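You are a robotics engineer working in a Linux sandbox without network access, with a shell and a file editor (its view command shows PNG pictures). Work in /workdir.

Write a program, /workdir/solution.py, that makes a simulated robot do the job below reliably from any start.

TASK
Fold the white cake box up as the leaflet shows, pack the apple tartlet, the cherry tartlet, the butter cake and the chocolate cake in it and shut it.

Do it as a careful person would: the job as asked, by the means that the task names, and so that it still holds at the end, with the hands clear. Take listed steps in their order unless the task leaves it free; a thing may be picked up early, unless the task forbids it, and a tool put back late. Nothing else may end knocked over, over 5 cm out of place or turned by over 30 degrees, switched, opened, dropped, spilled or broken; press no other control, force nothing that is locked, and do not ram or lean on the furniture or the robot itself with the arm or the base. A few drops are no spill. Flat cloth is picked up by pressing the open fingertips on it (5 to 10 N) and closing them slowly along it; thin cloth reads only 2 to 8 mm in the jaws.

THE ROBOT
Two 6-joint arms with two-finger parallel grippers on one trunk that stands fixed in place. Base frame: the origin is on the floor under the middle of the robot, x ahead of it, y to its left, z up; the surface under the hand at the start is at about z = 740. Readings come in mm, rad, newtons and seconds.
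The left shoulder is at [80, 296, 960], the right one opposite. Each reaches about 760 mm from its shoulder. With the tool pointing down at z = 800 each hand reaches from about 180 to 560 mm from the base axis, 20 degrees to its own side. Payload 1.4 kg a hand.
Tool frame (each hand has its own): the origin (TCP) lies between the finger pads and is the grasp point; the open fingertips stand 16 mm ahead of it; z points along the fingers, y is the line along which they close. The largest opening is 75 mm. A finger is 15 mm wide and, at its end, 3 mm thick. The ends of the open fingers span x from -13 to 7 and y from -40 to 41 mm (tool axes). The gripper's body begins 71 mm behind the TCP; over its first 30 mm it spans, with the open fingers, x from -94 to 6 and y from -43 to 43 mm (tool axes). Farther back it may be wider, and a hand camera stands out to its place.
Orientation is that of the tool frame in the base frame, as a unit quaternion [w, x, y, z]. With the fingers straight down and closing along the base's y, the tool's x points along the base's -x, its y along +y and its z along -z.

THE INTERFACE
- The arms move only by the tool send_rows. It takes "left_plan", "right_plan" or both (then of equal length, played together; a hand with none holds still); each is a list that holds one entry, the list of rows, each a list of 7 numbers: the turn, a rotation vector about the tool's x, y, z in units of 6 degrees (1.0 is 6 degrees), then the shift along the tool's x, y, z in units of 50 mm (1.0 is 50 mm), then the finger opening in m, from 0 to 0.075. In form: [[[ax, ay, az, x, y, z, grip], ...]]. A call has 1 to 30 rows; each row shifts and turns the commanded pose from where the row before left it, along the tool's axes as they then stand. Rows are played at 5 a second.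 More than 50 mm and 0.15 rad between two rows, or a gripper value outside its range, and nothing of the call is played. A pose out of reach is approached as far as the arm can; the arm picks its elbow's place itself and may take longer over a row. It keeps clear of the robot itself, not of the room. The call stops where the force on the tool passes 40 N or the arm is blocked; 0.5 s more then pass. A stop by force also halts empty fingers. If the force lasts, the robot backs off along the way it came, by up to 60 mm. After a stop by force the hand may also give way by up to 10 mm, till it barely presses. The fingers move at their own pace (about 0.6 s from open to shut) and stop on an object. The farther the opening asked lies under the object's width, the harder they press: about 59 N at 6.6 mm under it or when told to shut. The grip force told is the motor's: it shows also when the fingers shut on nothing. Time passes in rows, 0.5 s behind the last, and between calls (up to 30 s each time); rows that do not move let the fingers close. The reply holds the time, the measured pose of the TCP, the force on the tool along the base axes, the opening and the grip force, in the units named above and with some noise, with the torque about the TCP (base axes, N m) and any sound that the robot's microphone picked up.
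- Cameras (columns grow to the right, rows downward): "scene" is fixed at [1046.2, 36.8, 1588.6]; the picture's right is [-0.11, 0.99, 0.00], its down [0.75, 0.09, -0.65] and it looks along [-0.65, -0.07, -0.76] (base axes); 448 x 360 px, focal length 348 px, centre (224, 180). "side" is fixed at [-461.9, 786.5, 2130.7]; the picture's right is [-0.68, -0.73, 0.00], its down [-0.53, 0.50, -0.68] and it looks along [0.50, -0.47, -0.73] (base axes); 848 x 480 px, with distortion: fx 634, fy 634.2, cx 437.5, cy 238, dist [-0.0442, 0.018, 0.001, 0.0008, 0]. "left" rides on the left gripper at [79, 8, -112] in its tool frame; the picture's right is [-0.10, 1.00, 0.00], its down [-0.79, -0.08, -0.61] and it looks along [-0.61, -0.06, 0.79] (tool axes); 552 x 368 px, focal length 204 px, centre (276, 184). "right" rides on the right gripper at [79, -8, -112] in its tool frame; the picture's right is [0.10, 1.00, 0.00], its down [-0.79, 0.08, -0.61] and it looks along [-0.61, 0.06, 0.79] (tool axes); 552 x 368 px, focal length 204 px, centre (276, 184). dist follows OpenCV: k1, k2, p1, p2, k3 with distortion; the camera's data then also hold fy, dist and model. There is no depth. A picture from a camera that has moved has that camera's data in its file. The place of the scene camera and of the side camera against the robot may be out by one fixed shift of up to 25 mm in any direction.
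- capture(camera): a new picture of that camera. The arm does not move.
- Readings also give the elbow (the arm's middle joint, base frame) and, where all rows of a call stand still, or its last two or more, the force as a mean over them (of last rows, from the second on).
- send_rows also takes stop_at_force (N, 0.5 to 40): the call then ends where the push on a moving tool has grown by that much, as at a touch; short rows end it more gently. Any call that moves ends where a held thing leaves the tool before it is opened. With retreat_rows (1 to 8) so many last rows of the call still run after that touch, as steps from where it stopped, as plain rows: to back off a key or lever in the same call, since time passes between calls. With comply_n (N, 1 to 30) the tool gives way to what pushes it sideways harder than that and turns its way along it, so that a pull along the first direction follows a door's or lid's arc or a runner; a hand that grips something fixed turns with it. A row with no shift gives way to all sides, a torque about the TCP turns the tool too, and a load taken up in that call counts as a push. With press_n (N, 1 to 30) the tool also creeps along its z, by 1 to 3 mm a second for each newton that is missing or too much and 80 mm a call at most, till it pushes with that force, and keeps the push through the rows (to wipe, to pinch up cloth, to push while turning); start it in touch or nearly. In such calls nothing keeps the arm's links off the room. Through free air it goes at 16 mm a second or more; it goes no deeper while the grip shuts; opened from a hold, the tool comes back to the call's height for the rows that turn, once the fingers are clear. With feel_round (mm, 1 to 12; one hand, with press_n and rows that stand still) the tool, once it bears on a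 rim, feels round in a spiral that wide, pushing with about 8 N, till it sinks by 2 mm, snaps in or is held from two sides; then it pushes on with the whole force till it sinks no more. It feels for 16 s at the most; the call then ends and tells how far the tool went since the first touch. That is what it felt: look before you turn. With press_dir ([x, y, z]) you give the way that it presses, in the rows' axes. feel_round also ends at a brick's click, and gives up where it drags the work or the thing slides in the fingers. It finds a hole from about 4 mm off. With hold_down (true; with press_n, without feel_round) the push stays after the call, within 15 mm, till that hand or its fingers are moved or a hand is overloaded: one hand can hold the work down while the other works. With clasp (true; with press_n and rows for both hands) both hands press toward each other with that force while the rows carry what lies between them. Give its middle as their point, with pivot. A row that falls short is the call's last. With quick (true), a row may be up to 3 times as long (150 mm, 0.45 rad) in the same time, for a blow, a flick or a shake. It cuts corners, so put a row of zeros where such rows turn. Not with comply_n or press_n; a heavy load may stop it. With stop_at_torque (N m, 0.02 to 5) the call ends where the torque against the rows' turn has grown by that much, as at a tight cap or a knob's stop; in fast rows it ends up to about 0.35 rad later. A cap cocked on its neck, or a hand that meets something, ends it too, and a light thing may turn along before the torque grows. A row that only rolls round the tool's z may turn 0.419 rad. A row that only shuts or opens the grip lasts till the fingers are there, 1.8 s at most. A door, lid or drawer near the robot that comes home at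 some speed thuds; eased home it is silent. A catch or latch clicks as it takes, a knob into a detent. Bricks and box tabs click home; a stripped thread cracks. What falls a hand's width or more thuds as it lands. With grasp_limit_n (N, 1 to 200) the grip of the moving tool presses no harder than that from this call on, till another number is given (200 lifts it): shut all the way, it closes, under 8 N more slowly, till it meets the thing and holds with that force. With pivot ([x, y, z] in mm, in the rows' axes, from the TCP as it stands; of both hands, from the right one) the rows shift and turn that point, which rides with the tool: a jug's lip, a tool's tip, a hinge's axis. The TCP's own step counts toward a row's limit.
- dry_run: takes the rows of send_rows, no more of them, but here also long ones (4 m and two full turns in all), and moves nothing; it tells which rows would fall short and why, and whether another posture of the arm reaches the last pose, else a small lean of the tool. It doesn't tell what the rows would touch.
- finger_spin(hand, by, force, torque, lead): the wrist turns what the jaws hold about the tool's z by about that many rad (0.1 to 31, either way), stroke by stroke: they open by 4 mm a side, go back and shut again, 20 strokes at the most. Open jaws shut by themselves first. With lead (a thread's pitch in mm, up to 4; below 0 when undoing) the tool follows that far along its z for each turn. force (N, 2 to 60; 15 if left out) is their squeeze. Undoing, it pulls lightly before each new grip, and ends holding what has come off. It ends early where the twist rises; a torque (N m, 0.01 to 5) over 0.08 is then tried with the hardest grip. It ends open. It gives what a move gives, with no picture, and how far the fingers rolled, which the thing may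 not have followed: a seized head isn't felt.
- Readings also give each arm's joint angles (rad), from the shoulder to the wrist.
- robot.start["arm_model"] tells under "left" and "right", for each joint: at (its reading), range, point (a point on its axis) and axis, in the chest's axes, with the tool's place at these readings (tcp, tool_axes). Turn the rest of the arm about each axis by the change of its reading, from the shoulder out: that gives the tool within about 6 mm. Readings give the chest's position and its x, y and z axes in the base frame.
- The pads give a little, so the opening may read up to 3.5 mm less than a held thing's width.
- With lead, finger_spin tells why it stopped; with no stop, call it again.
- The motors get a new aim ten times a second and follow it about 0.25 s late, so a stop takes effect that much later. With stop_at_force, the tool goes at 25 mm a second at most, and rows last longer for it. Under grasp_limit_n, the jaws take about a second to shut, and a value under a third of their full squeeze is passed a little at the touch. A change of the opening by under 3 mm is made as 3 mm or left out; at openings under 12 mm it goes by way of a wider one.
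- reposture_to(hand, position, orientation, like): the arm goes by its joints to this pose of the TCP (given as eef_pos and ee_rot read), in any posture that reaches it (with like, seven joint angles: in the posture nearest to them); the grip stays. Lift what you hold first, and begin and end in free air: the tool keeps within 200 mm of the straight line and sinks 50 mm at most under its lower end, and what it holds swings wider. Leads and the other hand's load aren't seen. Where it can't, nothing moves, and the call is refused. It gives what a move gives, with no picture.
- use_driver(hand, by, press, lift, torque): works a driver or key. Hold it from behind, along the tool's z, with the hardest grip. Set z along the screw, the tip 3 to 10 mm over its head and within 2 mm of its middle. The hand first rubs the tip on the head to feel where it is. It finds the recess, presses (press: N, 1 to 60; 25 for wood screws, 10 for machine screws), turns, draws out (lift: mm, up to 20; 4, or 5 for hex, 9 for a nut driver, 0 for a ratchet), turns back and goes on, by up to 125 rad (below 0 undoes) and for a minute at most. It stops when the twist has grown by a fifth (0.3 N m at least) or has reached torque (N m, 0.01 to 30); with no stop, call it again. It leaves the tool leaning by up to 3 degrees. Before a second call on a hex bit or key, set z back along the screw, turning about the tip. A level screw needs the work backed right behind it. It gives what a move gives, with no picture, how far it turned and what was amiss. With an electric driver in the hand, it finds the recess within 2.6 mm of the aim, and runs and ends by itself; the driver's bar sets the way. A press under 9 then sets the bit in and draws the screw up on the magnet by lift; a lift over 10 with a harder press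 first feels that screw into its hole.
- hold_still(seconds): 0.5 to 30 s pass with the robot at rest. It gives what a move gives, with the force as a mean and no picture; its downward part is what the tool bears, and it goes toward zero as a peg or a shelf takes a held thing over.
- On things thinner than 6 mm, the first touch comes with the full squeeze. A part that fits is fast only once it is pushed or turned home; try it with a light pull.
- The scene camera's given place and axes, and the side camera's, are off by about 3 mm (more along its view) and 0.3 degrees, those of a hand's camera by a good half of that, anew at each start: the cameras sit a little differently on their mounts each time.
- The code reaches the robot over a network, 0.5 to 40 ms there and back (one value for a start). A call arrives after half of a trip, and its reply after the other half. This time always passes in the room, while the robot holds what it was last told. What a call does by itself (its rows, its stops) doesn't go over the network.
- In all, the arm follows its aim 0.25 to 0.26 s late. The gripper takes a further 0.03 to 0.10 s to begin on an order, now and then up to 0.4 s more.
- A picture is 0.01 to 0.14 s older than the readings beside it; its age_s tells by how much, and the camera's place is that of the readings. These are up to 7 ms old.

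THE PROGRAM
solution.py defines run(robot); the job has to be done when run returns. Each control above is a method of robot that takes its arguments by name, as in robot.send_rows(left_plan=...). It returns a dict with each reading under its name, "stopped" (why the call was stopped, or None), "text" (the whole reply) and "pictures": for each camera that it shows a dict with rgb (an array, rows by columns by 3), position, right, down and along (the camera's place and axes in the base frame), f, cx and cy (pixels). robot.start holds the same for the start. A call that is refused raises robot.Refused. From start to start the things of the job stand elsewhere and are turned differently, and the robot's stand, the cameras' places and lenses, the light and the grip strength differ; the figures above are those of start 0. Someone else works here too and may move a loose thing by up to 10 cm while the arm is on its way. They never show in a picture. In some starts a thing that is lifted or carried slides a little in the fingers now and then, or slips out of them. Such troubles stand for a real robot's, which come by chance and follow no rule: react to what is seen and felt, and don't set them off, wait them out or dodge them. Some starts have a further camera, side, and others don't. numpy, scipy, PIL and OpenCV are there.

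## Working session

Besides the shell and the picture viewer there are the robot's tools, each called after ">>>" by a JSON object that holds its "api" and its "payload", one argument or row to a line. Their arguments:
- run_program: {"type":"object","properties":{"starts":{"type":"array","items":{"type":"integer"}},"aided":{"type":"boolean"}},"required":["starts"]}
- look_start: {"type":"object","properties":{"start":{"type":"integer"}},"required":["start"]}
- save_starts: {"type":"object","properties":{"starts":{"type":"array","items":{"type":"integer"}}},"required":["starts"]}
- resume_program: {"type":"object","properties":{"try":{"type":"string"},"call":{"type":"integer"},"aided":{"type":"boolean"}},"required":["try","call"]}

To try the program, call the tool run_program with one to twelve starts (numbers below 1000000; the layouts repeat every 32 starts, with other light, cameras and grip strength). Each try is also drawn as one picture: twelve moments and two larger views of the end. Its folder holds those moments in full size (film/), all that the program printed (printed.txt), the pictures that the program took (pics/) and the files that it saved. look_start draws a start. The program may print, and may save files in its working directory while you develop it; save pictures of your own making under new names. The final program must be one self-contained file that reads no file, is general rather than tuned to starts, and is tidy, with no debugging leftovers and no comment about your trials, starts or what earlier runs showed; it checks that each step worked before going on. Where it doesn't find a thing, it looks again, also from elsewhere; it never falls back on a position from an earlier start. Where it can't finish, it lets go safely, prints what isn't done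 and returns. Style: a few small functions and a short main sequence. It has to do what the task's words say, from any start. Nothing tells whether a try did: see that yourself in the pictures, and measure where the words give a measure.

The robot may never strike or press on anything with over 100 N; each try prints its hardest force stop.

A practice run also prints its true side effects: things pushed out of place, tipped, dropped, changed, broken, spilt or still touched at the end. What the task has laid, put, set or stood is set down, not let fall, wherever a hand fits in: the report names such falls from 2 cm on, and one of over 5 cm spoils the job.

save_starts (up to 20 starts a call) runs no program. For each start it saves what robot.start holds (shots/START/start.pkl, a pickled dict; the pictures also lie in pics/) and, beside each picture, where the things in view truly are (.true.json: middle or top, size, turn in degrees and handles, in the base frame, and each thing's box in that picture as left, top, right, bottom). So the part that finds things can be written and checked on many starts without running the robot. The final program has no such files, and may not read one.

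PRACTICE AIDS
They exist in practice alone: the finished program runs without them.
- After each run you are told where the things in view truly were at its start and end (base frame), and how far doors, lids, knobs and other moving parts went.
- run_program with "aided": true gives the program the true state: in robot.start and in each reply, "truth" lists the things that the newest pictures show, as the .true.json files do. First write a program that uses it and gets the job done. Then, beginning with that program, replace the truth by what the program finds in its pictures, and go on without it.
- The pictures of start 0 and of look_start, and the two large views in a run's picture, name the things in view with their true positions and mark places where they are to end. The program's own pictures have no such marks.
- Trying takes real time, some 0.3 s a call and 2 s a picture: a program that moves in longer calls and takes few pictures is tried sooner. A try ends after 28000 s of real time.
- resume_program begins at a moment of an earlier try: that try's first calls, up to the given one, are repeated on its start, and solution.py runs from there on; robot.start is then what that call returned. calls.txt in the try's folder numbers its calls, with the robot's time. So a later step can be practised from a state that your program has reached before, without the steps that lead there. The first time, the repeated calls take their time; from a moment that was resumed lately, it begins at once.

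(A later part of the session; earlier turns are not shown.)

```bash
cd /workdir; cat src/c_arm.py src/e_rig.py
```

```text
def finger_balls():
    balls = []
    for h, thick in ((1, 2.2), (8, 3.7), (16, 5.4), (25, 7.3), (35, 9.5), (47, 15), (60, 23), (72, 28)):
        for x in np.linspace(6 - thick / 2, min(-4 - h, 30 - 1.6 * h) + thick / 2, 2 + h // 14):
            balls += [(x, s * thick / 2, 16 - h, thick / 2) for s in (1, -1)]
    return np.array(balls)


FINGERS = finger_balls()
HAND = np.array([(79, 0, -112, 24), (42, 0, -115, 12), (12, 0, -115, 12), (-44, -38, -125, 27), (-44, 38, -125, 27), (-44, 0, -140, 34)]
                + [(x, y, -82, 17) for x in (-78, -44, -10) for y in (-28, 0, 28)], float)
JAWS = np.array([(x, s * y, z, 12) for s in (1, -1) for x, y, z in ((-86, 52, -56), (-45, 52, -42), (-4, 56, -52), (-5, 44, 8))], float)
# The links' balls: how far along the link from its joint, how far out from it, radius.
LINKS = {3: np.array([(70, 0, 34), (60, 70, 34), (83, 72, 34), (0, 0, 48)]),
         2: np.array([(213, 11, 39), (156, 27, 33), (100, 35, 38), (28, 44, 79)]),
         1: np.array([(along, 0, 42) for along in (200, 150, 100, 50, 0)])}
NO_LOAD = np.zeros((0, 4))
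STAND = [block(np.eye(4), (-90, -430, 790), (165, 430, 851)), block(np.eye(4), (-120, -80, 0), (60, 80, 1600))]


class Arm:
    """One arm: its kinematics, how far it truly is from its readings, and the rows that steer it."""

    # The unknown errors: joint offsets, sag per N m, play of the wrist, gain of two joints, base pose,
    # camera mount, and what is left over at a single picture.
    SPREAD = np.r_[1, 1.5, 1.5, 2.5, 2.5, 4, 0.07, 0.1, 0.3, 0.4, 0.3, 1.0, 0.5, 4, 4, 4, 0.6, 1, 0.3, np.repeat([1.7, 0.2, 0.9, 0.2], 3)]
    TYPICAL = np.r_[np.zeros(6), 0.03, 0.05, 0.5, 0.5, 0.25, np.zeros(20)]
    STIFFNESS = np.array([80, 80, 80, 10, 10, 10])
    MASS = np.array([0, 1.5, 1.0, 0.47, 0.37, 0.55])
    FRICTION = np.radians([0.18, 0.7, 0.5, 0.33, 0.38, 0.42])
    DROOP = np.radians([0, 0.3, -0.3, 0, 0, 0])

    def __init__(self, start, name):
        model = start['arm_model'][name]
        self.name = name
        self.used = [i for i, a in enumerate(model['axis']) if np.any(a)]
        chest = pose(start['chest position'], square(start['chest axes']).T)
        self.at, self.range, point, axis = (np.array(model[k], float)[self.used] for k in ('at', 'range', 'point', 'axis'))
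        self.point, self.axis = apply(chest, point), np.array([chest[:3, :3] @ unit(a) for a in axis])
        self.point[4] = self.point[5] + self.axis[5] * (self.axis[5] @ (self.point[4] - self.point[5]))
        self.tool = chest @ pose(model['tcp'], square(model['tool_axes']).T)
        self.twist = np.array([np.r_[np.c_[np.cross(EYE, a), np.cross(p, a)], np.zeros((1, 4))] for p, a in zip(self.point, self.axis)])
        self.shells = {joint: np.c_[self.point[joint] + link[:, :2] @ [along, np.cross(along, self.axis[joint])], link[:, 2]]
                       for joint, link in LINKS.items() for along in [unit(self.point[joint + 1] - self.point[joint])]}
        self.errors = self.TYPICAL.copy()
        self.hear(start)
        self.rebase()
        self.grip, self.load = self.width, NO_LOAD

    def links(self, q):
        """How each link has moved from where the model has it."""
        return list(itertools.accumulate(np.moveaxis(screwed(self.twist, q - self.at), -3, 0), np.matmul))

    def chain(self, q):
        """The tool's pose as it is read."""
        return self.links(q)[5] @ self.tool

    def solve(self, T):
        """The joint angles for a pose, not checked against their ranges."""
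        (across, bend, roll), hats = self.axis[[1, 4, 5]], self.twist[:, :3, :3]
        out, M = hats[1] @ Z, T @ inv(self.tool)
        flat = lambda v: v @ out + 1j * v[..., 2]
        wrist = M[..., :3, :] @ np.r_[self.point[4], 1] - self.point[0]
        yaw = np.arctan2(wrist @ across, wrist @ out) * self.axis[0, 2]
        back = screwed(hats[0], -yaw)
        R = back @ M[..., :3, :3]
        tilt = (np.arccos(roll @ across) - np.arccos(np.clip(R @ roll @ across, -1, 1))) * np.sign(hats[4] @ roll @ across)
        pitch = np.angle(flat(screwed(hats[4], tilt) @ roll) / flat(R @ roll))
        rest = screwed(hats[4], -tilt) @ screwed(hats[1], -pitch) @ R @ bend
        spin = np.arctan2(rest @ hats[4].T @ roll, rest @ bend)
        shoulder, upper, fore, last = flat(np.diff(self.point[:5], axis=0))
        reach = flat((back @ wrist[..., None])[..., 0]) - shoulder - last * np.exp(-1j * pitch)
        fold = np.arccos(np.clip((abs(reach) ** 2 - abs(upper) ** 2 - abs(fore) ** 2) / (2 * abs(upper * fore)), -1, 1)) + np.angle(fore / upper)
        lift = np.angle((upper + fore * np.exp(-1j * fold)) / reach)
        return np.angle(np.exp(1j * (self.at + np.stack([yaw, lift, fold, pitch - lift - fold, tilt, spin], -1))))

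    def slack(self, q):
        """Degrees left to the nearest joint limit or to a stretched elbow."""
        return np.degrees(np.minimum(np.minimum(q - self.range[:, 0], self.range[:, 1] - q).min(-1), q[..., 2] - 0.45))

    def levers(self, q, masses, way):
        """The torque on each joint, in N m, of forces along one direction at points (x, y, z, 1) times their size that ride on the links."""
        links = np.stack(self.links(q), -3)
        beyond = np.flip(np.cumsum(np.flip(links @ masses[..., None], -3), -3), -3)
        R, local = links[..., :3, :3], beyond[..., :3, :] - links[..., :3, 3:] * beyond[..., 3:, :]
        speeds = self.twist[:, :3, :3] @ (np.swapaxes(R, -1, -2) @ local) + self.twist[:, :3, 3:] * beyond[..., 3:, :]
        return ((R @ speeds)[..., 0] @ np.asarray(way)[..., None])[..., 0] / 1000

    def bend(self, q, x):
        """How far the joints truly are from their readings q, given the errors x."""
        middles = np.r_[(self.point[:-1] + self.point[1:]) / 2, [apply(self.tool, [-40, 0, -100])]]
        load = self.levers(q, self.MASS[:, None] * np.c_[middles, np.ones(6)], -9.81 * Z)
        d = x[:6] + np.r_[0, x[6:10], 0] * load + np.r_[x[11], 0, 0, 0, x[12], 0] * (q - [0.5, 0, 0, 0, 1.57, 0])
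        d[..., 3] += x[10] * np.tanh(load[..., 3] / 0.05)
        return np.radians(d)

    def base(self, x):
        return nudge(pose(self.point[0]), x[13:19]) @ pose(-self.point[0])

    def true(self, q=None, x=None):
        """Where the tool truly is at the readings q."""
        q, x = self.q if q is None else q, self.errors if x is None else x
        return nudge(self.base(x) @ self.chain(q + self.bend(q, x)), x[25:31])

    def joints(self, T):
        """The readings at which the tool truly is at T."""
        x = self.errors
        real = self.solve(inv(self.base(x)) @ T @ inv(nudge(np.eye(4), x[25:31])))
        return real - self.bend(real, x)

    def balls(self, q, width, T=None):
        """As balls: the fingers with their load, the hand, the links, and all with the room that the robot keeps for open fingers."""
        T, links = self.true(q) if T is None else T, self.links(q)
        fingers = np.r_[FINGERS + np.outer(np.sign(FINGERS[:, 1]), [0, width / 2, 0, 0]), self.load]
        hand, rest = moved(T, HAND), np.concatenate([moved(links[joint], shell) for joint, shell in self.shells.items()], -2)
        return moved(T, fingers), hand, rest, np.concatenate([moved(T, JAWS), hand, rest], -2)

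    def leaning(self, place, lean, yaw, way=0):
        """The orientation for fingers at a place, turned by yaw, that lean toward the arm's base or by way beside it."""
        away = np.degrees(np.arctan2(*(place - self.point[0])[1::-1]))
        return turn(turn(Z, away + way) @ Y, -lean) @ turn(Z, away + yaw) @ DOWN

    def hear(self, reply):
        w, *v = reply[self.name + '_ee_rot']
        self.read = pose(reply[self.name + '_eef_pos'], rot(2 * np.arctan2(np.linalg.norm(v), w) * unit(v)))
        self.q = (np.array(reply[self.name + '_joint angles'])[self.used] + self.solve(self.read)) / 2
        self.width, self.force = reply[self.name + '_width'], np.array(reply[self.name + '_force'])

    def rebase(self):
        self.sent, self.aim, self.beyond, self.lead = self.read, self.q, self.q, np.zeros(6)

    def settle(self):
        """In free air: if the joints are not where they were sent, work out again what the robot was last told."""
        astray = np.any(np.abs(self.q - self.aim) > 2 * self.FRICTION + 0.006)
        if astray:
            self.sent = self.chain(self.q + self.lead * self.FRICTION - self.DROOP)
        return astray

    def give(self, q, push):
        """How far the joints must be sent beyond q for the tips to push as asked."""
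        return self.levers(q, np.outer(np.arange(6) == 5, [*apply(self.tool, TIP), 1]), push) / self.STIFFNESS

    def lag(self, way):
        """The push along a direction that the tips lack to reach their aim."""
        give = self.give(self.q, way)
        return (give * self.STIFFNESS) @ (self.aim - self.q) / (give ** 2 @ self.STIFFNESS)

    def strength(self, q, way):
        """The hardest push along a direction for which the robot does not yet take the arm for blocked."""
        give = self.give(q, way)
        change = self.chain(q + give) - self.chain(q)
        return np.min([0.17 / np.abs(give).max(-1), 135 / np.linalg.norm(change[..., 3], axis=-1), 0.4 / np.linalg.norm(change[..., :3], axis=(-1, -2))], 0)

    def row(self, q, grip, push):
        """The row that takes the joints to q. It leads them by what friction holds back and by the push."""
        q = np.clip(q, *self.range.T)
        self.lead = np.clip(self.lead + (q - self.aim) / 0.006, -1, 1)
        self.aim, self.beyond, self.grip = q, q + self.give(q, push), grip
        d = gap(self.sent, self.chain(np.clip(self.beyond + self.lead * self.FRICTION - self.DROOP, *self.range.T)))
        d /= max(1, np.linalg.norm(d[:3]) / 49, np.linalg.norm(d[3:]) / 8.5)
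        self.sent = nudge(self.sent, d)
        return [*map(float, d[3:] / 6), *map(float, d[:3] / 50), float(np.clip(grip, 0, 75) / 1000)]


NO_PUSH = np.zeros(3)
TOP = block(np.eye(4), (100, -2000, 600), (2000, 2000, TABLE))
AMPLE = 20.0
LIGHT, FULL = 3, 200  # Limits of the grip.
NEAR, FAR = (12, 8, 5, 3, 3), (24, 16, 10, 6, 4, 3)


class Rig:
    """Both arms, what is known of the box and of the things round it, and moves that keep clear of them."""

    def __init__(self, robot):
        self.robot = robot
        self.arms = [Arm(robot.start, name) for name in SIGN]
        self.place, self.angles, self.doubt = np.array([420.0, 0, 0]), {}, {}
        self.eyes = {arm: self.view(arm, robot.start) for arm in self.arms}
        self.table, self.tall, self.low = None, [], []
        self.cover = np.diag(np.r_[99, 99, 30, Arm.SPREAD, Arm.SPREAD] ** 2)
        self.holder, self.clicks, self.tries, self.lost = None, 0, 0, True
        self.random = np.random.default_rng(0)

    @property
    def box(self):
        return on_table(*self.place)

    def other(self, arm):
        return self.arms[arm is self.arms[0]]

    def inland(self, point):
        """How far a point is in from the table's edge."""
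        return cv2.pointPolygonTest(self.table, point[:2], True)

    def scene(self, without=(), box=None, **angles):
        """The box's panels as blocks, with some creases at other angles."""
        blocks = panel_blocks(self.box if box is None else box, {**self.angles, **angles})
        return blocks, blocks[[name not in without for name in BRICK_NAMES]]

    def margin(self, arm, q, width, scene, others=NO_LOAD, T=None):
        """How freely the arm stands at q, in mm; below 0 it cannot stand there."""
        fingers, hand, links, hull = arm.balls(q, width, T)
        things = [*STAND, *self.tall, *self.low]
        own = np.linalg.norm(hand[..., None, :3] - links[..., None, 4:, :3], axis=-1) - hand[..., 3:] - links[..., None, 4:, 3]
        return np.min([2.5 * arm.slack(q), room(hull[..., len(JAWS):, :], [TOP, *things, *scene[0]]) - 5, room(fingers, things) - 3,
                       4 * room(fingers, scene[1]), 4 * ((fingers[..., 2] - fingers[..., 3]).min(-1) - TABLE + 7),
                       own.min((-1, -2)) + 10, room(hull, STAND) - 10, apart(hull, others) - 15], 0)

    def body(self, arm, q=None):
        """The balls of an arm, both where it stands and where it is sent, or else at q."""
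        return arm.balls(np.array([arm.aim, arm.beyond] if q is None else q), 0)[3].reshape(-1, 4)

    def swept(self, option):
        """The balls of an option's arm at all its stations: where they are, and where they are sent to make their push."""
        arm, _, stations = option[:3]
        qs = arm.joints(np.array([station[0] for station in stations]))
        sent = [q + arm.give(q, station[3]) if station[3:] else q for q, station in zip(qs, stations)]
        return self.body(arm, np.array([qs, sent])).reshape(2, -1, 4)

    def ranked(self, options, others=NO_LOAD, least=0):
        """Those options (arm, cost, [(pose, opening, scene, perhaps a push)], details) that have the least margin asked, with their scores, the best first.
        After failed tries the scores are partly drawn by lot, so that another way gets its turn."""
        options, groups = list(options), collections.defaultdict(list)
        margins = np.full(len(options), AMPLE)
        for k, (arm, _, stations, *_) in enumerate(options):
            for T, width, scene, *push in stations[-1:] + stations[:-1]:
                groups[arm, width, id(scene)].append((k, T, push[0] if push else NO_PUSH, scene))
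        for (arm, width, _), group in groups.items():
            if alive := [member[:3] for member in group if margins[member[0]] >= least]:
                ks, T, pushes = map(np.array, zip(*alive))
                q = arm.joints(T)
                margin = 2.5 * arm.slack(q)
                if (within := margin >= least).any():
                    margin[within] = self.margin(arm, q[within], width, group[0][3], others, T[within])
                if (within := (margin >= least) & pushes.any(1)).any():
                    sent = arm.balls(q[within] + arm.give(q[within], pushes[within]), 0)[3]
                    margin[within] = np.minimum(margin[within], 3 * (room(sent, STAND) - 14))
                np.minimum.at(margins, ks, margin)
        return sorted(((margin - option[1] - 4 * self.tries * self.random.random(), option) for margin, option in zip(margins, options) if margin >= least), key=lambda pair: -pair[0])

    def hear(self, reply):
        self.clicks += str(reply.get('heard')).count('click')
        for arm in self.arms:
            arm.hear(reply)

    def wait(self, seconds):
        self.hear(self.robot.hold_still(seconds=seconds))

    def play(self, plans, **options):
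        """Run each arm in plans through its steps (joint angles, opening, push); tell whether all were played."""
        while all(plans.values()):
            sent, rows = {arm: [(arm.sent, arm.aim)] for arm in plans}, {arm: [] for arm in plans}
            for arm, steps in plans.items():
                for step in steps[:30]:
                    rows[arm].append(arm.row(*step))
                    sent[arm].append((arm.sent, arm.aim))
            self.reply = self.robot.send_rows(**{arm.name + '_plan': [rows[arm]] for arm in plans}, **options)
            self.hear(self.reply)
            short = re.search(r'row (\d+).*short by ([\d.]+) mm', ' '.join(str(self.reply[key]) for key in self.reply if 'out of reach' in key))
            done = 30
            if self.reply['stopped']:
                log('STOP', self.reply['stopped'])
                for arm in plans:
                    arm.rebase()
                slid = re.search(r'row (\d+).*left the tool', self.reply['stopped'])
                if slid and len(arm.load):
                    arm.load = NO_LOAD
                    return False
                if not slid:
                    return False
                done = int(slid[1]) - 1
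            elif short:
                log('SHORT', short[0])
                for arm in plans:
                    (before, arm.aim), (after, _) = sent[arm][int(short[1]) - 1:][:2]
                    step = gap(before, after)
                    arm.sent = nudge(before, step * max(0, 1 - float(short[2]) / (np.linalg.norm(step[:3]) + 0.1)))
                return False
            plans = {arm: steps[done:] for arm, steps in plans.items()}
        return True

    def together(self, moves, **options):
        """Move each arm in moves through its (poses, openings, pushes)."""
        plans = {arm: list(zip(arm.joints(np.array(poses)), np.broadcast_to(arm.grip if grip is None else grip, len(poses)), np.broadcast_to(push, (len(poses), 3))))
                 for arm, (poses, grip, push) in moves.items()}
        if not self.play(plans, **options):
            raise Trouble('an arm was stopped')

    def move(self, arm, poses, grip=None, push=NO_PUSH, **options):
        self.together({arm: (poses, grip, push)}, **options)

    def go(self, arm, T, grip=None, push=NO_PUSH, step=15.0, **options):
        self.move(arm, line(arm.true(arm.aim), T, step), grip, push, **options)

    def route(self, arm, goal, width):
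        """Joint angles along a free way to the goal: straight if possible, else by way of higher places."""
        scene, others, ends = self.scene(), self.body(self.other(arm)), np.array([arm.aim, goal])
        places, leeway = arm.true(ends)[:, :3, 3], np.minimum(self.margin(arm, ends, width, scene, others), 15) - 2

        def leg(a, b):
            n = int(max(np.abs(b - a).max() / 0.12, np.abs(b - a)[:5].sum() / 0.16, np.abs(b - a)[:3].sum() / 0.075)) + 1
            return np.r_[np.linspace(a, b, n + 1)[1:], [b]]

        def via(q, reach):
            T = pose(self.random.normal([-0.2 * reach, 0, reach], reach / 3)) @ arm.true(q)
            return arm.joints(nudge(T, np.r_[0, 0, 0, self.random.normal(0, reach / 8, 3)]))

        for attempt in range(300):
            a, b = (via(q, self.random.uniform(40, 90 + attempt % 150 * 3)) for q in ends)
            stops = np.array([arm.aim, *([], [b], [a], [a, b])[min(attempt, 3)], goal])
            if arm.slack(stops[1:-1]).min(initial=9) > 3:
                qs = np.vstack([leg(*pair) for pair in zip(stops, stops[1:])])
                wanted = np.minimum((leeway + 0.2 * cdist(arm.true(qs)[:, :3, 3], places)).min(1), 2.5 * arm.slack(qs) - 0.1)
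                if np.all(self.margin(arm, qs, width, scene, others) >= np.minimum(wanted, 35 if attempt < 150 else 10)):
                    return qs
        raise Trouble(f'no free way for the {arm.name} arm')

    def travel(self, arm, T, grip=None):
        grip = arm.grip if grip is None else grip
        if not self.play({arm: [(q, grip, NO_PUSH) for q in self.route(arm, arm.joints(T), max(grip, len(arm.load) and arm.width))]}, grasp_limit_n=LIGHT if len(arm.load) else FULL):
            raise Trouble(f'the {arm.name} arm was stopped on its way')
        if arm.settle():
            log('RESYNC', arm.name, np.degrees(arm.q - arm.aim))
            self.play({arm: [(arm.aim, grip, NO_PUSH)] * 2})

    def park(self, arm):
        """Take an arm out of the way: once the table is charted, as far to its side as there is room."""
        homes = np.array([tool_at([270, -y * SIGN[arm.name], TABLE + 190], DOWN) for y in (300, 350, 400)[:1 if self.table is None else 3]])
        home = homes[np.argmax(np.minimum(self.margin(arm, arm.joints(homes), 75, self.scene()), AMPLE) + np.arange(len(homes)))]
        if np.abs(arm.joints(home) - arm.aim).max() > 0.05:
            self.travel(arm, home)

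    def make_room(self, arm):
        """Park an arm; if the other is in its way, that one first."""
        try:
            self.park(arm)
        except Trouble:
            self.park(self.other(arm))
            self.park(arm)

    def clear(self):
        for arm in self.arms:
            self.make_room(arm)

    def view(self, arm, reply):
        """A view from a hand's camera, placed where that truly is."""
        view = View(reply['pictures'][arm.name]); self.last = view
        view.arm, view.mount, view.pic = arm, inv(arm.read) @ view.pose, reply['pictures'][arm.name]
        arm.errors[25:] = 0
        view.pose = nudge(arm.true() @ view.mount, arm.errors[19:25])
        return view

    def snap(self, arm):
        reply = self.robot.capture(camera=arm.name)
        self.truth = reply.get('truth')
        return self.view(arm, reply)

    def expect(self, angles, doubt):
        """Take creases to stand at these angles, give or take so many degrees."""
        self.angles = {**self.angles, **angles}
        self.doubt.update(dict.fromkeys(angles, doubt))

    def match(self, view, place, drift, reaches):
        """Fit the box to a view, and learn from that where the box, its panels and the arm are. Tells whether it fitted."""
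        arm, n, cover = view.arm, len(Arm.SPREAD), self.cover.copy()
        own = np.arange(n) + 3 + n * self.arms.index(arm)
        cover[own[25:]] = cover[:, own[25:]] = 0
        cover[own[25:], own[25:]] = Arm.SPREAD[25:] ** 2
        cover[:3, :3] += np.diag(np.square([drift[0], drift[0], drift[1]]))
        camera = lambda x: inv(on_table(*x[:3])) @ nudge(arm.true(x=x[own]) @ view.mount, x[own[19:25]])
        x = np.r_[place, self.arms[0].errors, self.arms[1].errors]
        C, J = camera(x), np.zeros((6, len(x)))
        for i in (0, 1, 2, *own):
            J[:, i] = gap(C, camera(x + 0.01 * (np.arange(len(x)) == i))) / 0.01
        S = J @ cover @ J.T
        fit = view.fit(C, S, self.angles, self.doubt, reaches)
        record(self, view, C, S, self.doubt, fit)
        if not fit or view.belies(nudge(C, fit[0]), fit[2]):
            return False
        shift, spread, self.angles, self.doubt = fit
        K = cover @ J.T @ np.linalg.inv(S)
        x += K @ shift
        x += K @ gap(camera(x), nudge(C, shift))
        self.cover = cover - K @ (S - spread) @ K.T
        self.place, self.arms[0].errors, self.arms[1].errors = x[:3], x[3:3 + n], x[3 + n:]
        view.pose = self.box @ camera(x)
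        return True

    def look(self, arm, drift=(0.5, 0.2)):
        """Check the box from where the hand is. It may have moved by about so many mm and degrees."""
        view = self.snap(arm)
        if not self.match(view, self.place, drift, NEAR) and view.belies(inv(self.box) @ view.pose, self.angles) and self.tries < 4:
            raise Trouble('the box is not as expected')

    def search(self, arm, loose, earlier, expected=None):
        """Find the box wherever it is in the hand's picture, and, with the earlier views, how its loose panels stand.
        A new place has to explain the pictures better than the known one."""
        view, angles, known, least = self.snap(arm), self.angles, self.table is not None, -np.inf
        self.doubt.update({name: min(8, 3 * self.doubt[name]) if earlier else 8 for name in loose})
        for place in itertools.chain([self.place] * known, view.search(self.place, angles, 170 if known else 400)):
            self.angles, worth = likeliest([*earlier, view], on_table(*place), expected or angles, loose)
            least, drift = (worth, (5, 2)) if place is self.place else (least, (60, 15))
            if worth >= least and self.match(view, place, drift, FAR):
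                return view
        self.angles = angles
```

```bash
cd /workdir; cat src/g_plan.py src/k_main.py
```

```text
STRADDLE = 34.0
KEEPS = 0.59  # The part of its greatest bend that a crease keeps.
DOUBLE = 'front', 'top', 'inner', 'right front ear', 'left front ear'


def facing(normal, along, lean, flip):
    """A tool orientation that closes along normal and points along the other direction, leaned round normal."""
    y = flip * unit(normal)
    z = turn(unit(normal), lean) @ unit(along - y * (y @ along))
    return np.c_[np.cross(y, z), y, z]


def first(ranking):
    return ranking[0][1] if ranking else None


def steer(rig, arm, rows, **options):
    """Play rows of a pose and a push, both in the box's frame, and perhaps an opening."""
    poses, pushes, *widths = zip(*rows)
    rig.move(arm, [rig.box @ T for T in poses], *widths, push=np.array(pushes) @ rig.box[:3, :3].T, **options)


def pressing(rig, spots, force, option):
    """Ways for the other hand's shut fingers to hold the box down on the table at one of the spots, well away from what the option raises."""
    arm, blocks = rig.other(option[0]), np.unique(np.vstack([station[2][0] for station in option[2][::2]]), axis=0)
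    wide, now = blocks.copy(), rig.scene()
    wide[np.abs(wide[:, 2, 2]) < 0.97, :, 4] += 7
    scene, places = (blocks, wide), apply(rig.box, np.c_[spots, np.full(len(spots), 3)])
    turns = [(lean, arm.leaning(places.mean(0), lean, yaw, way)) for lean, step in ((0, 45), (20, 45), (35, 45), (44, 15))
             for way in (0, -35, 35, -75, 75)[:1 + lean] for yaw in range(-90, 91, step)]
    leans, poses = map(np.array, zip(*((lean, tool_at(place + 5 * abs(R[2, 0]) * Z, R)) for place in places for lean, R in turns)))
    for lean, T, able in zip(leans, poses, np.minimum(force, arm.strength(arm.joints(poses), -Z))):
        if able > 0.75 * force and rig.inland(apply(T, TIP)) > 8:
            yield arm, np.interp(lean, (0, 35, 44), (0, 1.75, 6)) + force - able, [(pose(45 * Z) @ T, 0, now), (pose(6 * Z) @ T, 0, scene, -able * Z)], inv(rig.box) @ T, able


def best_pair(rig, options, holds, least, misfit=lambda option, hold: 0):
    """The best option for one hand that leaves room for one of the holds of the other, and that hold."""
    best, top, known, swept = None, -np.inf, {}, {}
    for score, option in rig.ranked(options, least=least)[:16]:
        arm, own = option[0], rig.swept(option)
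        if arm not in known:
            known[arm] = rig.ranked((hold for hold in holds(option) if hold[0] is not arm), least=least)
        for other, hold in known[arm]:
            bound, cost = min(score, other - option[1]) - misfit(option, hold), option[1] + hold[1] + misfit(option, hold)
            if bound > top + 1:
                if id(hold) not in swept:
                    swept[id(hold)] = rig.swept(hold)
                balls, sent = swept[id(hold)]
                margin = apart(balls, own[0]) - 15
                if margin >= least and min(bound, margin - cost) > top and apart(sent, own[1]) > 18:
                    best, top = (option, hold), min(bound, margin - cost)
    return best


def let_go(rig):
    """Lift the hand that holds the box down."""
    arm, rig.holder = rig.holder, None
    if arm:
        rig.go(arm, arm.true(arm.aim))
        rig.go(arm, pose(45 * Z) @ arm.true(arm.aim))


def held_down(rig, what, ways, spots, force, wishes, states=(), crease=NO_PUSH):
    """Pick one of the ways to do a step, and let the other hand hold the box down at one of the spots.
    A push square to a crease would turn the box unless the hold is in line with it."""
    holds = functools.partial(pressing, rig, spots, force)
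    misfit = lambda *pair: abs(np.subtract(*(apply(way[2][-1][0], TIP) for way in pair)) @ rig.box[:3, :3] @ crease) / 6
    option, (holder, _, _, G, force) = arrange(rig, what, lambda least: best_pair(rig, ways(), holds, least, misfit), wishes, states)
    rig.make_room(option[0])
    rig.travel(holder, pose(45 * Z) @ rig.box @ G, 0)
    rig.look(holder)
    rig.holder = holder
    steer(rig, holder, [(pose(up * Z) @ G, NO_PUSH) for up in (35, 25, 16, 9, 4, 1, 0)] + [(G, -part * force * Z) for part in (0.1, 0.25, 0.45, 0.6, 0.7)])
    # The rest of the push is welcome, but the robot may not allow it.
    if not rig.play({holder: [(holder.aim, 0, -part * force * Z) for part in (0.85, 1)]}) and rig.reply['stopped']:
        raise Trouble('the hold gave way')
    return option


def pinching(rig, panel, spots, leans, states, now=None, width=STRADDLE):
    """Ways to pinch a panel and follow it through the states. Shutting the fingers twists it to the first of them."""
    now, words = now or rig.angles, panel.split()
    ahead, parts = abs(states[0].get(panel, 0) - now.get(panel, 0)), DOUBLE if panel == 'front' else [panel]
    mirror = [SIGN.get(words[0], 1), -1 if 'front' in words else 1, 1]
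    picks = [states[k] for k in np.unique(np.linspace(0, len(states) - 1, 6).astype(int))]
    frames = [(panel_poses(rig.box, state)[panel], rig.scene(parts, **state)) for state in picks]
    now, scene = panel_poses(rig.box, now)[panel], rig.scene(parts, **now)
    square_on, width = np.cross(PANELS[panel][2], Z), width + 0.5 * ahead
    for spot, lean, flip in itertools.product(spots, leans, (1, -1)):
        spot = np.r_[spot, 0][:3] * mirror
        G = tool_at(spot, facing(Z, square_on, lean, flip))
        T = tool_at(apply(now, spot), (frames[0][0] @ G)[:3, :3])
        stations = [(backed(T, by), width, scene) for by in (45, 0)] + [(P @ G, 3, scene) for P, scene in frames]
        for arm in rig.arms:
            yield arm, ahead / 8, stations, panel, G, states


def pinch(rig, grasp, look=True):
    """Come up to a panel, look where it is, and shut the fingers on it."""
    arm, _, stations, panel, G, states = grasp
    rig.travel(arm, *stations[0][:2])
    if look:
        rig.look(arm)
    spot = apply(panel_poses(rig.box, rig.angles)[panel] @ G, TIP)
    twisted = {**rig.angles, panel: max(rig.angles.get(panel, 0), states[0].get(panel, 0))}
    end = panel_poses(rig.box, twisted)[panel] @ G
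    T = tool_at(spot, end[:3, :3])
    shut = line(T, end, 6)
    rig.move(arm, line(arm.true(arm.aim), backed(T, 35)) + line(backed(T, 35), T, 8))
    rig.move(arm, shut + shut[-1:] * 3, np.r_[np.linspace(arm.grip, 14, len(shut)), 0, 0, 0]); peek(rig, 'pinched', arm)
    if arm.width < 1:
        raise Trouble(f'missed the {panel}')
    rig.angles, arm.bite = twisted, inv(panel_poses(rig.box, twisted)[panel]) @ arm.true()


def follow(rig, grasp, *stops, push=NO_PUSH, helper=None):
    """Take the pinched panel through the stops. A push given as a number is square to the lid."""
    states = sweep(rig.angles, *stops)
    frames = [panel_poses(rig.box, state) for state in states]
    push = np.array([push * F['lid'][:3, 2] for F in frames]) if np.isscalar(push) else push
    rig.together({way[0]: ([F[way[3]] @ way[4] for F in frames], None, force) for way, force in ((grasp, push), (helper, -0.5 * push - 2 * Z)) if way})
    rig.angles = states[-1]


def carried(rig, grasp):
    """Update the box's place and pitch from where the hand that pinches it has got to."""
    arm, _, _, panel, _, _ = grasp
    poses = panel_poses(rig.box, rig.angles)
    floor = arm.true() @ inv(arm.bite) @ inv(poses[panel]) @ poses['floor']
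    yaw = np.degrees(np.arctan2(floor[1, 0], floor[0, 0]))
    rig.place = np.r_[(apply(floor, -74 * Y) + turn(Z, yaw) @ (74 * Y))[:2], rig.place[2] + wrap(yaw - rig.place[2])]
    pitched = {'pitch': np.degrees(np.arcsin(floor[2, 1]))} if rig.angles.get('pitch') else {}
    rig.angles = {name: a for name, a in rig.angles.items() if name not in MOVES} | pitched


def release(rig, arm, width=STRADDLE):
    T = arm.true(arm.aim)
    rig.move(arm, [T] * 2 + line(T, backed(T, 45)), width)


PLACES = np.array(list(itertools.product(range(280, 561, 20), range(-200, 201, 25), range(-180, 180, 10))), float)


def stretched(places):
    """Places (x, y, yaw) as points that lie as far apart as the box has to move between them."""
    x, y, yaw = np.transpose(places)
    return np.c_[x, y, 130 * np.cos(np.radians(yaw)), 130 * np.sin(np.radians(yaw))]


def contour(state):
    """Points along the rims of all panels, as balls in the box's frame."""
    points = np.vstack([apply(T, RIMS[name][0][::3]) for name, T in panel_poses(np.eye(4), state).items()])
    return np.c_[points, np.zeros(len(points))]


def free(rig, places, least):
    """At which places the blank lies well on the table and clear of the things round it. Near its own place it may be as close to them as now."""
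    balls, things, places = contour(rig.angles), [*STAND, *rig.tall, *rig.low], np.r_[[rig.place], places]
    gaps = np.array([min(room(moved(on_table(*place), balls), things), rig.inland(place) - 45) for place in places])
    return (gaps > np.minimum(least, gaps[0] - 2 + 0.1 * cdist(stretched(places), stretched(places[:1]))[:, 0]))[1:]


def handles(rig):
    return [side for side in SIDES if rig.angles.get(side, 0) > 60]


def way_to(rig, wishes, good):
    """A chain of free places back to the box's own from one that is good, if there is one near those wished for or their mirror images."""
    places = PLACES if handles(rig) else np.unique(PLACES * (1, 1, 0), axis=0) + (0, 0, rig.place[2])
    places = np.r_[[rig.place], places[free(rig, places, 12)]]
    points, wishes = stretched(places), stretched(wishes + [(x, -y, -180 - yaw) for x, y, yaw in wishes])
    far, before = dijkstra(KDTree(points).sparse_distance_matrix(KDTree(points), 42), indices=0, return_predecessors=True)
    order = np.argsort(0.15 * far + cdist(points, wishes, 'seuclidean', V=(1, 3, 1, 1)).min(1))
    try:
        for k in [k for k in order if 0 < far[k] < np.inf][:400]:
            rig.place = places[k]
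            if good():
                return places[list(itertools.takewhile(bool, itertools.accumulate(before, lambda k, _: before[k], initial=k)))]
    finally:
        rig.place = places[0]
    return []


def shifted(rig, place):
    dx, dy = (inv(rig.box) @ on_table(*place))[:2, 3]
    return {'dx': dx, 'dy': dy, 'spin': wrap(place[2] - rig.place[2])}


def dragging(rig, states):
    """Ways to take a side along through the states and to let it go."""
    for side in handles(rig):
        for arm, cost, stations, *rest in pinching(rig, side, [(116, y) for y in (-35, 0, 35)], range(-40, 41, 10), states):
            yield arm, cost, stations + [(backed(stations[-1][0], 35), *stations[-1][1:])], *rest


def drag(rig, grasp, goal):
    pinch(rig, grasp)
    follow(rig, grasp, shifted(rig, goal))
    carried(rig, grasp)
    release(rig, grasp[0])
    rig.look(grasp[0], (4, 2)); peek(rig, 'moved', grasp[0])


def sliding(rig, states):
    """Ways for the open fingertips to lie on the middle of the flat blank while it goes through the states."""
    ends, scene = [apply(panel_poses(rig.box, state)['floor'], [0, 40, SKIN]) for state in (states[0], states[-1])], rig.scene(PANELS)
    for arm, lean, yaw in itertools.product(rig.arms, (0, 10, 20, 30, 40), (0, -30, 30)):
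        R = arm.leaning(ends[0], lean, yaw, yaw)
        yield arm, lean / 10, [(tool_at(end + (up + 5 * abs(R[2, 0])) * Z, R), 70, scene) for end in ends for up in (45, 0)]


def slide(rig, option, goal):
    arm, _, ((above, *_), (start, *_), (away, *_), (end, *_)) = option
    rig.travel(arm, above, 70)
    rig.look(arm)
    rig.go(arm, start, step=7)
    rig.move(arm, [start] * 4, push=np.outer((3, 6, 10, 14), -Z))
    rig.go(arm, end, push=5 * unit((end - start)[:3, 3]) - 14 * Z, step=5); peek(rig, 'slid', arm)
    rig.go(arm, end)
    rig.go(arm, away)
    rig.place = goal
    sight(rig, arm, (), [])


def shift(rig, chain):
    """Move the box straight to the first place of the chain that it can be brought to. Returns the places before that."""
    ways, move = (dragging, drag) if handles(rig) else (sliding, slide)
    for n, goal in enumerate(chain):
        states = sweep(rig.angles, shifted(rig, goal))
        between = np.linspace(rig.place, np.r_[goal[:2], rig.place[2] + states[-1]['spin']], len(states))
        if (n + 1 == len(chain) or free(rig, between, 6).all()) and (way := first(rig.ranked(ways(rig, states)))):
            log('plan move', rig.place.round(), goal)
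            rig.make_room(rig.other(way[0]))
            move(rig, way, goal)
            return chain[:n]
    raise Trouble('no way to move the box')


def arrange(rig, what, plan, wishes, states=()):
    """The plan for a step, after moving the box if there is none where it is now, or no room for the states that it goes through.
    A plan is asked for with the least margin that it must have."""
    swept = np.vstack([NO_LOAD] + [contour({**rig.angles, **state}) for state in states[::3]])
    roomy = lambda least: room(moved(rig.box, swept[swept[:, 2] > 20]), [*STAND, *rig.tall]) > 10 + 2 * least
    for now, there in ((0, 2), (-2, 4), (-3, 0), (-4, -2), (-6, -2)):
        if found := roomy(now) and plan(now):
            log('plan', what, *[(o[0].name, round(o[1], 1)) for o in ([found] if isinstance(found[0], Arm) else found) if len(o) > 3])
            return found
        chain = way_to(rig, wishes, lambda: roomy(there) and plan(there))
        while len(chain):
            chain = shift(rig, chain)
    raise Trouble(f'no way to {what}')


RAISED, UPRIGHT = 5.5, 76
# The steps in the leaflet's order: what to do, to which part, and how far that part has got when it is done.
STEPS = [*((pry, side, RAISED) for side in SIDES), *((bend, side, UPRIGHT) for side in SIDES),
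         *((tuck, f'{hand} {end} ear', UPRIGHT) for hand in SIGN for end in ('front', 'back')),
         (tip_forward, 'front', 12), (close_front, 'tabs', 2),
         *((pry, wing, RAISED) for wing in WINGS), *((bend, wing, UPRIGHT) for wing in WINGS),
         (fold_flap, 'flap', 20), (pack, 'cakes', 4), (shut, 'lid', 172)]
LOOSE = {**{side: [side, *ears] for side, ears in CHILDREN.items()}, 'tabs': CHAIN, 'flap': LID[:3], 'cakes': (), 'lid': LID[:3]}


def withdraw(rig):
    """Let go of everything without harm; a cake goes back where it came from."""
    for arm in sorted(rig.arms, key=lambda arm: arm is rig.holder):
        with contextlib.suppress(Trouble):
            if len(arm.load):
                carry(rig, arm, pose(54 * Z) @ arm.source)
                set_down(rig, arm, arm.source)
            elif arm.true()[2, 3] < TABLE + 170:
                release(rig, arm, min(75, arm.width + 24))
    rig.holder, rig.lost, rig.angles = None, True, {name: a for name, a in rig.angles.items() if name not in MOVES}


def undone(rig, step):
    _, part, enough = step
    return rig.angles.get(part, 0) + rig.angles.get('back', 0) * (part == 'lid') < enough


def achieve(rig, step):
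    """Try a step till it has worked, and tell whether it has. After trouble everything is looked at afresh,
    and an earlier step on the same panels that turns out to be undone is done again first."""
    before = STEPS[:STEPS.index(step)]
    loose, others = (list(LOOSE.get(part, [part])) for _, part, _ in (step, *(before or [step])[-1:]))
    for rig.tries in range(7):
        try:
            if rig.lost:
                survey(rig, loose + [name for name in others if rig.tries > 2 and name not in loose])
            if undone(rig, step):
                action, part, _ = next((first for first in before if first[1] in loose and undone(rig, first)), step)
                log('STEP', action.__name__, part, rig.reply.get('t', '')); save(rig, f'{rig.robot.calls:03d}')
                action(rig, part)
            if not undone(rig, step):
                return True
            log('TROUBLE', 'only', rig.angles.get(step[1], 0))
        except Trouble as trouble:
            log('TROUBLE', trouble)
            withdraw(rig)
    return False


def work(rig, steps):
    left = list(itertools.dropwhile(lambda step: achieve(rig, step), steps))
    with contextlib.suppress(Trouble):
        rig.clear()
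    for action, part, _ in left:
        print('Not done:', action.__name__.replace('_', ' '), part)


def run(robot):
    work(Rig(robot), STEPS)
```

```bash
cd /workdir; tools/V 073_start1602 255 345 220 | head -90; grep -n -i "167\|stop" runs/073_start1602/calls.txt | head -20
```

```text
71:71 167.7 s send_rows
167:167 385.7 s send_rows
771:771 1672.6 s hold_still
772:772 1674.5 s send_rows
773:773 1674.6 s capture
774:774 1679.3 s send_rows
```

```bash
cd /workdir; tools/V 073_start1748 215 262 220 | head -70; ls runs/073_start1748 | head -80 | tr '\n' ' '
```

```text
023.pkl 042.pkl 061.pkl 086.pkl 111.pkl 134.pkl 154.pkl 174.pkl 224.pkl 258.pkl calls.txt film film.png log.txt look005.pkl look007.pkl look009.pkl look011.pkl look015.pkl look017.pkl look019.pkl look021.pkl look026.pkl look030.pkl look042.pkl look044.pkl look048.pkl look061.pkl look065.pkl look069.pkl look086.pkl look090.pkl look094.pkl look111.pkl look117.pkl look121.pkl look134.pkl look138.pkl look142.pkl look154.pkl look158.pkl look162.pkl look174.pkl look177.pkl look183.pkl look186.pkl look191.pkl look203.pkl look211.pkl look214.pkl look220.pkl look222.pkl look226.pkl look232.pkl look235.pkl look239.pkl look254.pkl look258.pkl look262.pkl look266.pkl look285.pkl look287.pkl look289.pkl look291.pkl look293.pkl look298.pkl look300.pkl look302.pkl look305.pkl look307.pkl look311.pkl look313.pkl look315.pkl look317.pkl look319.pkl look324.pkl look326.pkl look329.pkl look331.pkl look334.pkl 
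```

```bash
cd /workdir; cat tools/V; grep -n "close_front\|TROUBLE\|STOP\|SHORT\|STEP" runs/073_start1602/log.txt | cut -c1-260; echo; grep -n "close_front\|TROUBLE\|STOP\|SHORT\|STEP" runs/073_start1748/log.txt | cut -c1-260
```

```text
#!/bin/bash
# V run_start from to [width]: log lines between two SAVED marks
awk -v a="SAVED $2" -v b="SAVED $3" 'index($0,a){p=1} index($0,b){p=0} p' /workdir/runs/$1/log.txt | /workdir/tools/F ${4:-200}
12:STEP pry right side 57.7
23:TROUBLE only 4.9
24:STEP pry right side 111.5
39:STEP pry left side 183.7
50:STEP bend right side 224.2
70:TROUBLE the right side is not to be seen
77:STEP bend right side 337.3
95:STEP bend left side 391.1
111:STEP tuck right front ear 452.9
120:STEP tuck right back ear 504.4
134:STEP tuck left front ear 571.1
143:STEP tuck left back ear 611.4
152:STEP tip_forward front 652.0
162:STEP close_front tabs 702.8
169:STOP stopped in row 15 (right hand): the force on the tool passed its limit at 167 N (the readings are from after the stop); the commanded pose is now the measured one
170:TROUBLE an arm was stopped
177:STEP close_front tabs 779.6
191:TROUBLE the inner wall does not go down
198:STEP close_front tabs 867.9
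226:STEP pry right wing 999.4
243:TROUBLE only 4.7
244:STEP pry right wing 1056.6
256:STEP pry left wing 1098.8
267:STEP bend right wing 1143.3
283:STEP bend left wing 1214.0
302:STEP fold_flap flap 1271.6
324:STEP pack cakes 1390.8
379:STEP shut lid 1592.7

10:STEP pry right side 58.5
21:STEP pry left side 99.8
33:STEP bend right side 139.6
49:STEP bend left side 202.1
65:STEP tuck right front ear 268.2
75:STEP tuck right back ear 324.3
84:STEP tuck left front ear 373.6
94:STEP tuck left back ear 416.7
108:TROUBLE the box is not as expected
117:STEP tip_forward front 528.5
134:STEP close_front tabs 596.8
143:SHORT row 3 (row 3: the arm would meet the other arm; short by 15.0 mm
144:TROUBLE an arm was stopped
145:SHORT row 1 (row 1: the arm would meet the other arm; short by 16.0 mm
161:TROUBLE the box is not to be seen
178:TROUBLE the box is not to be seen
194:TROUBLE the box is not to be seen
212:TROUBLE the box is not to be seen
229:TROUBLE the box is not to be seen
245:TROUBLE the box is not to be seen
```

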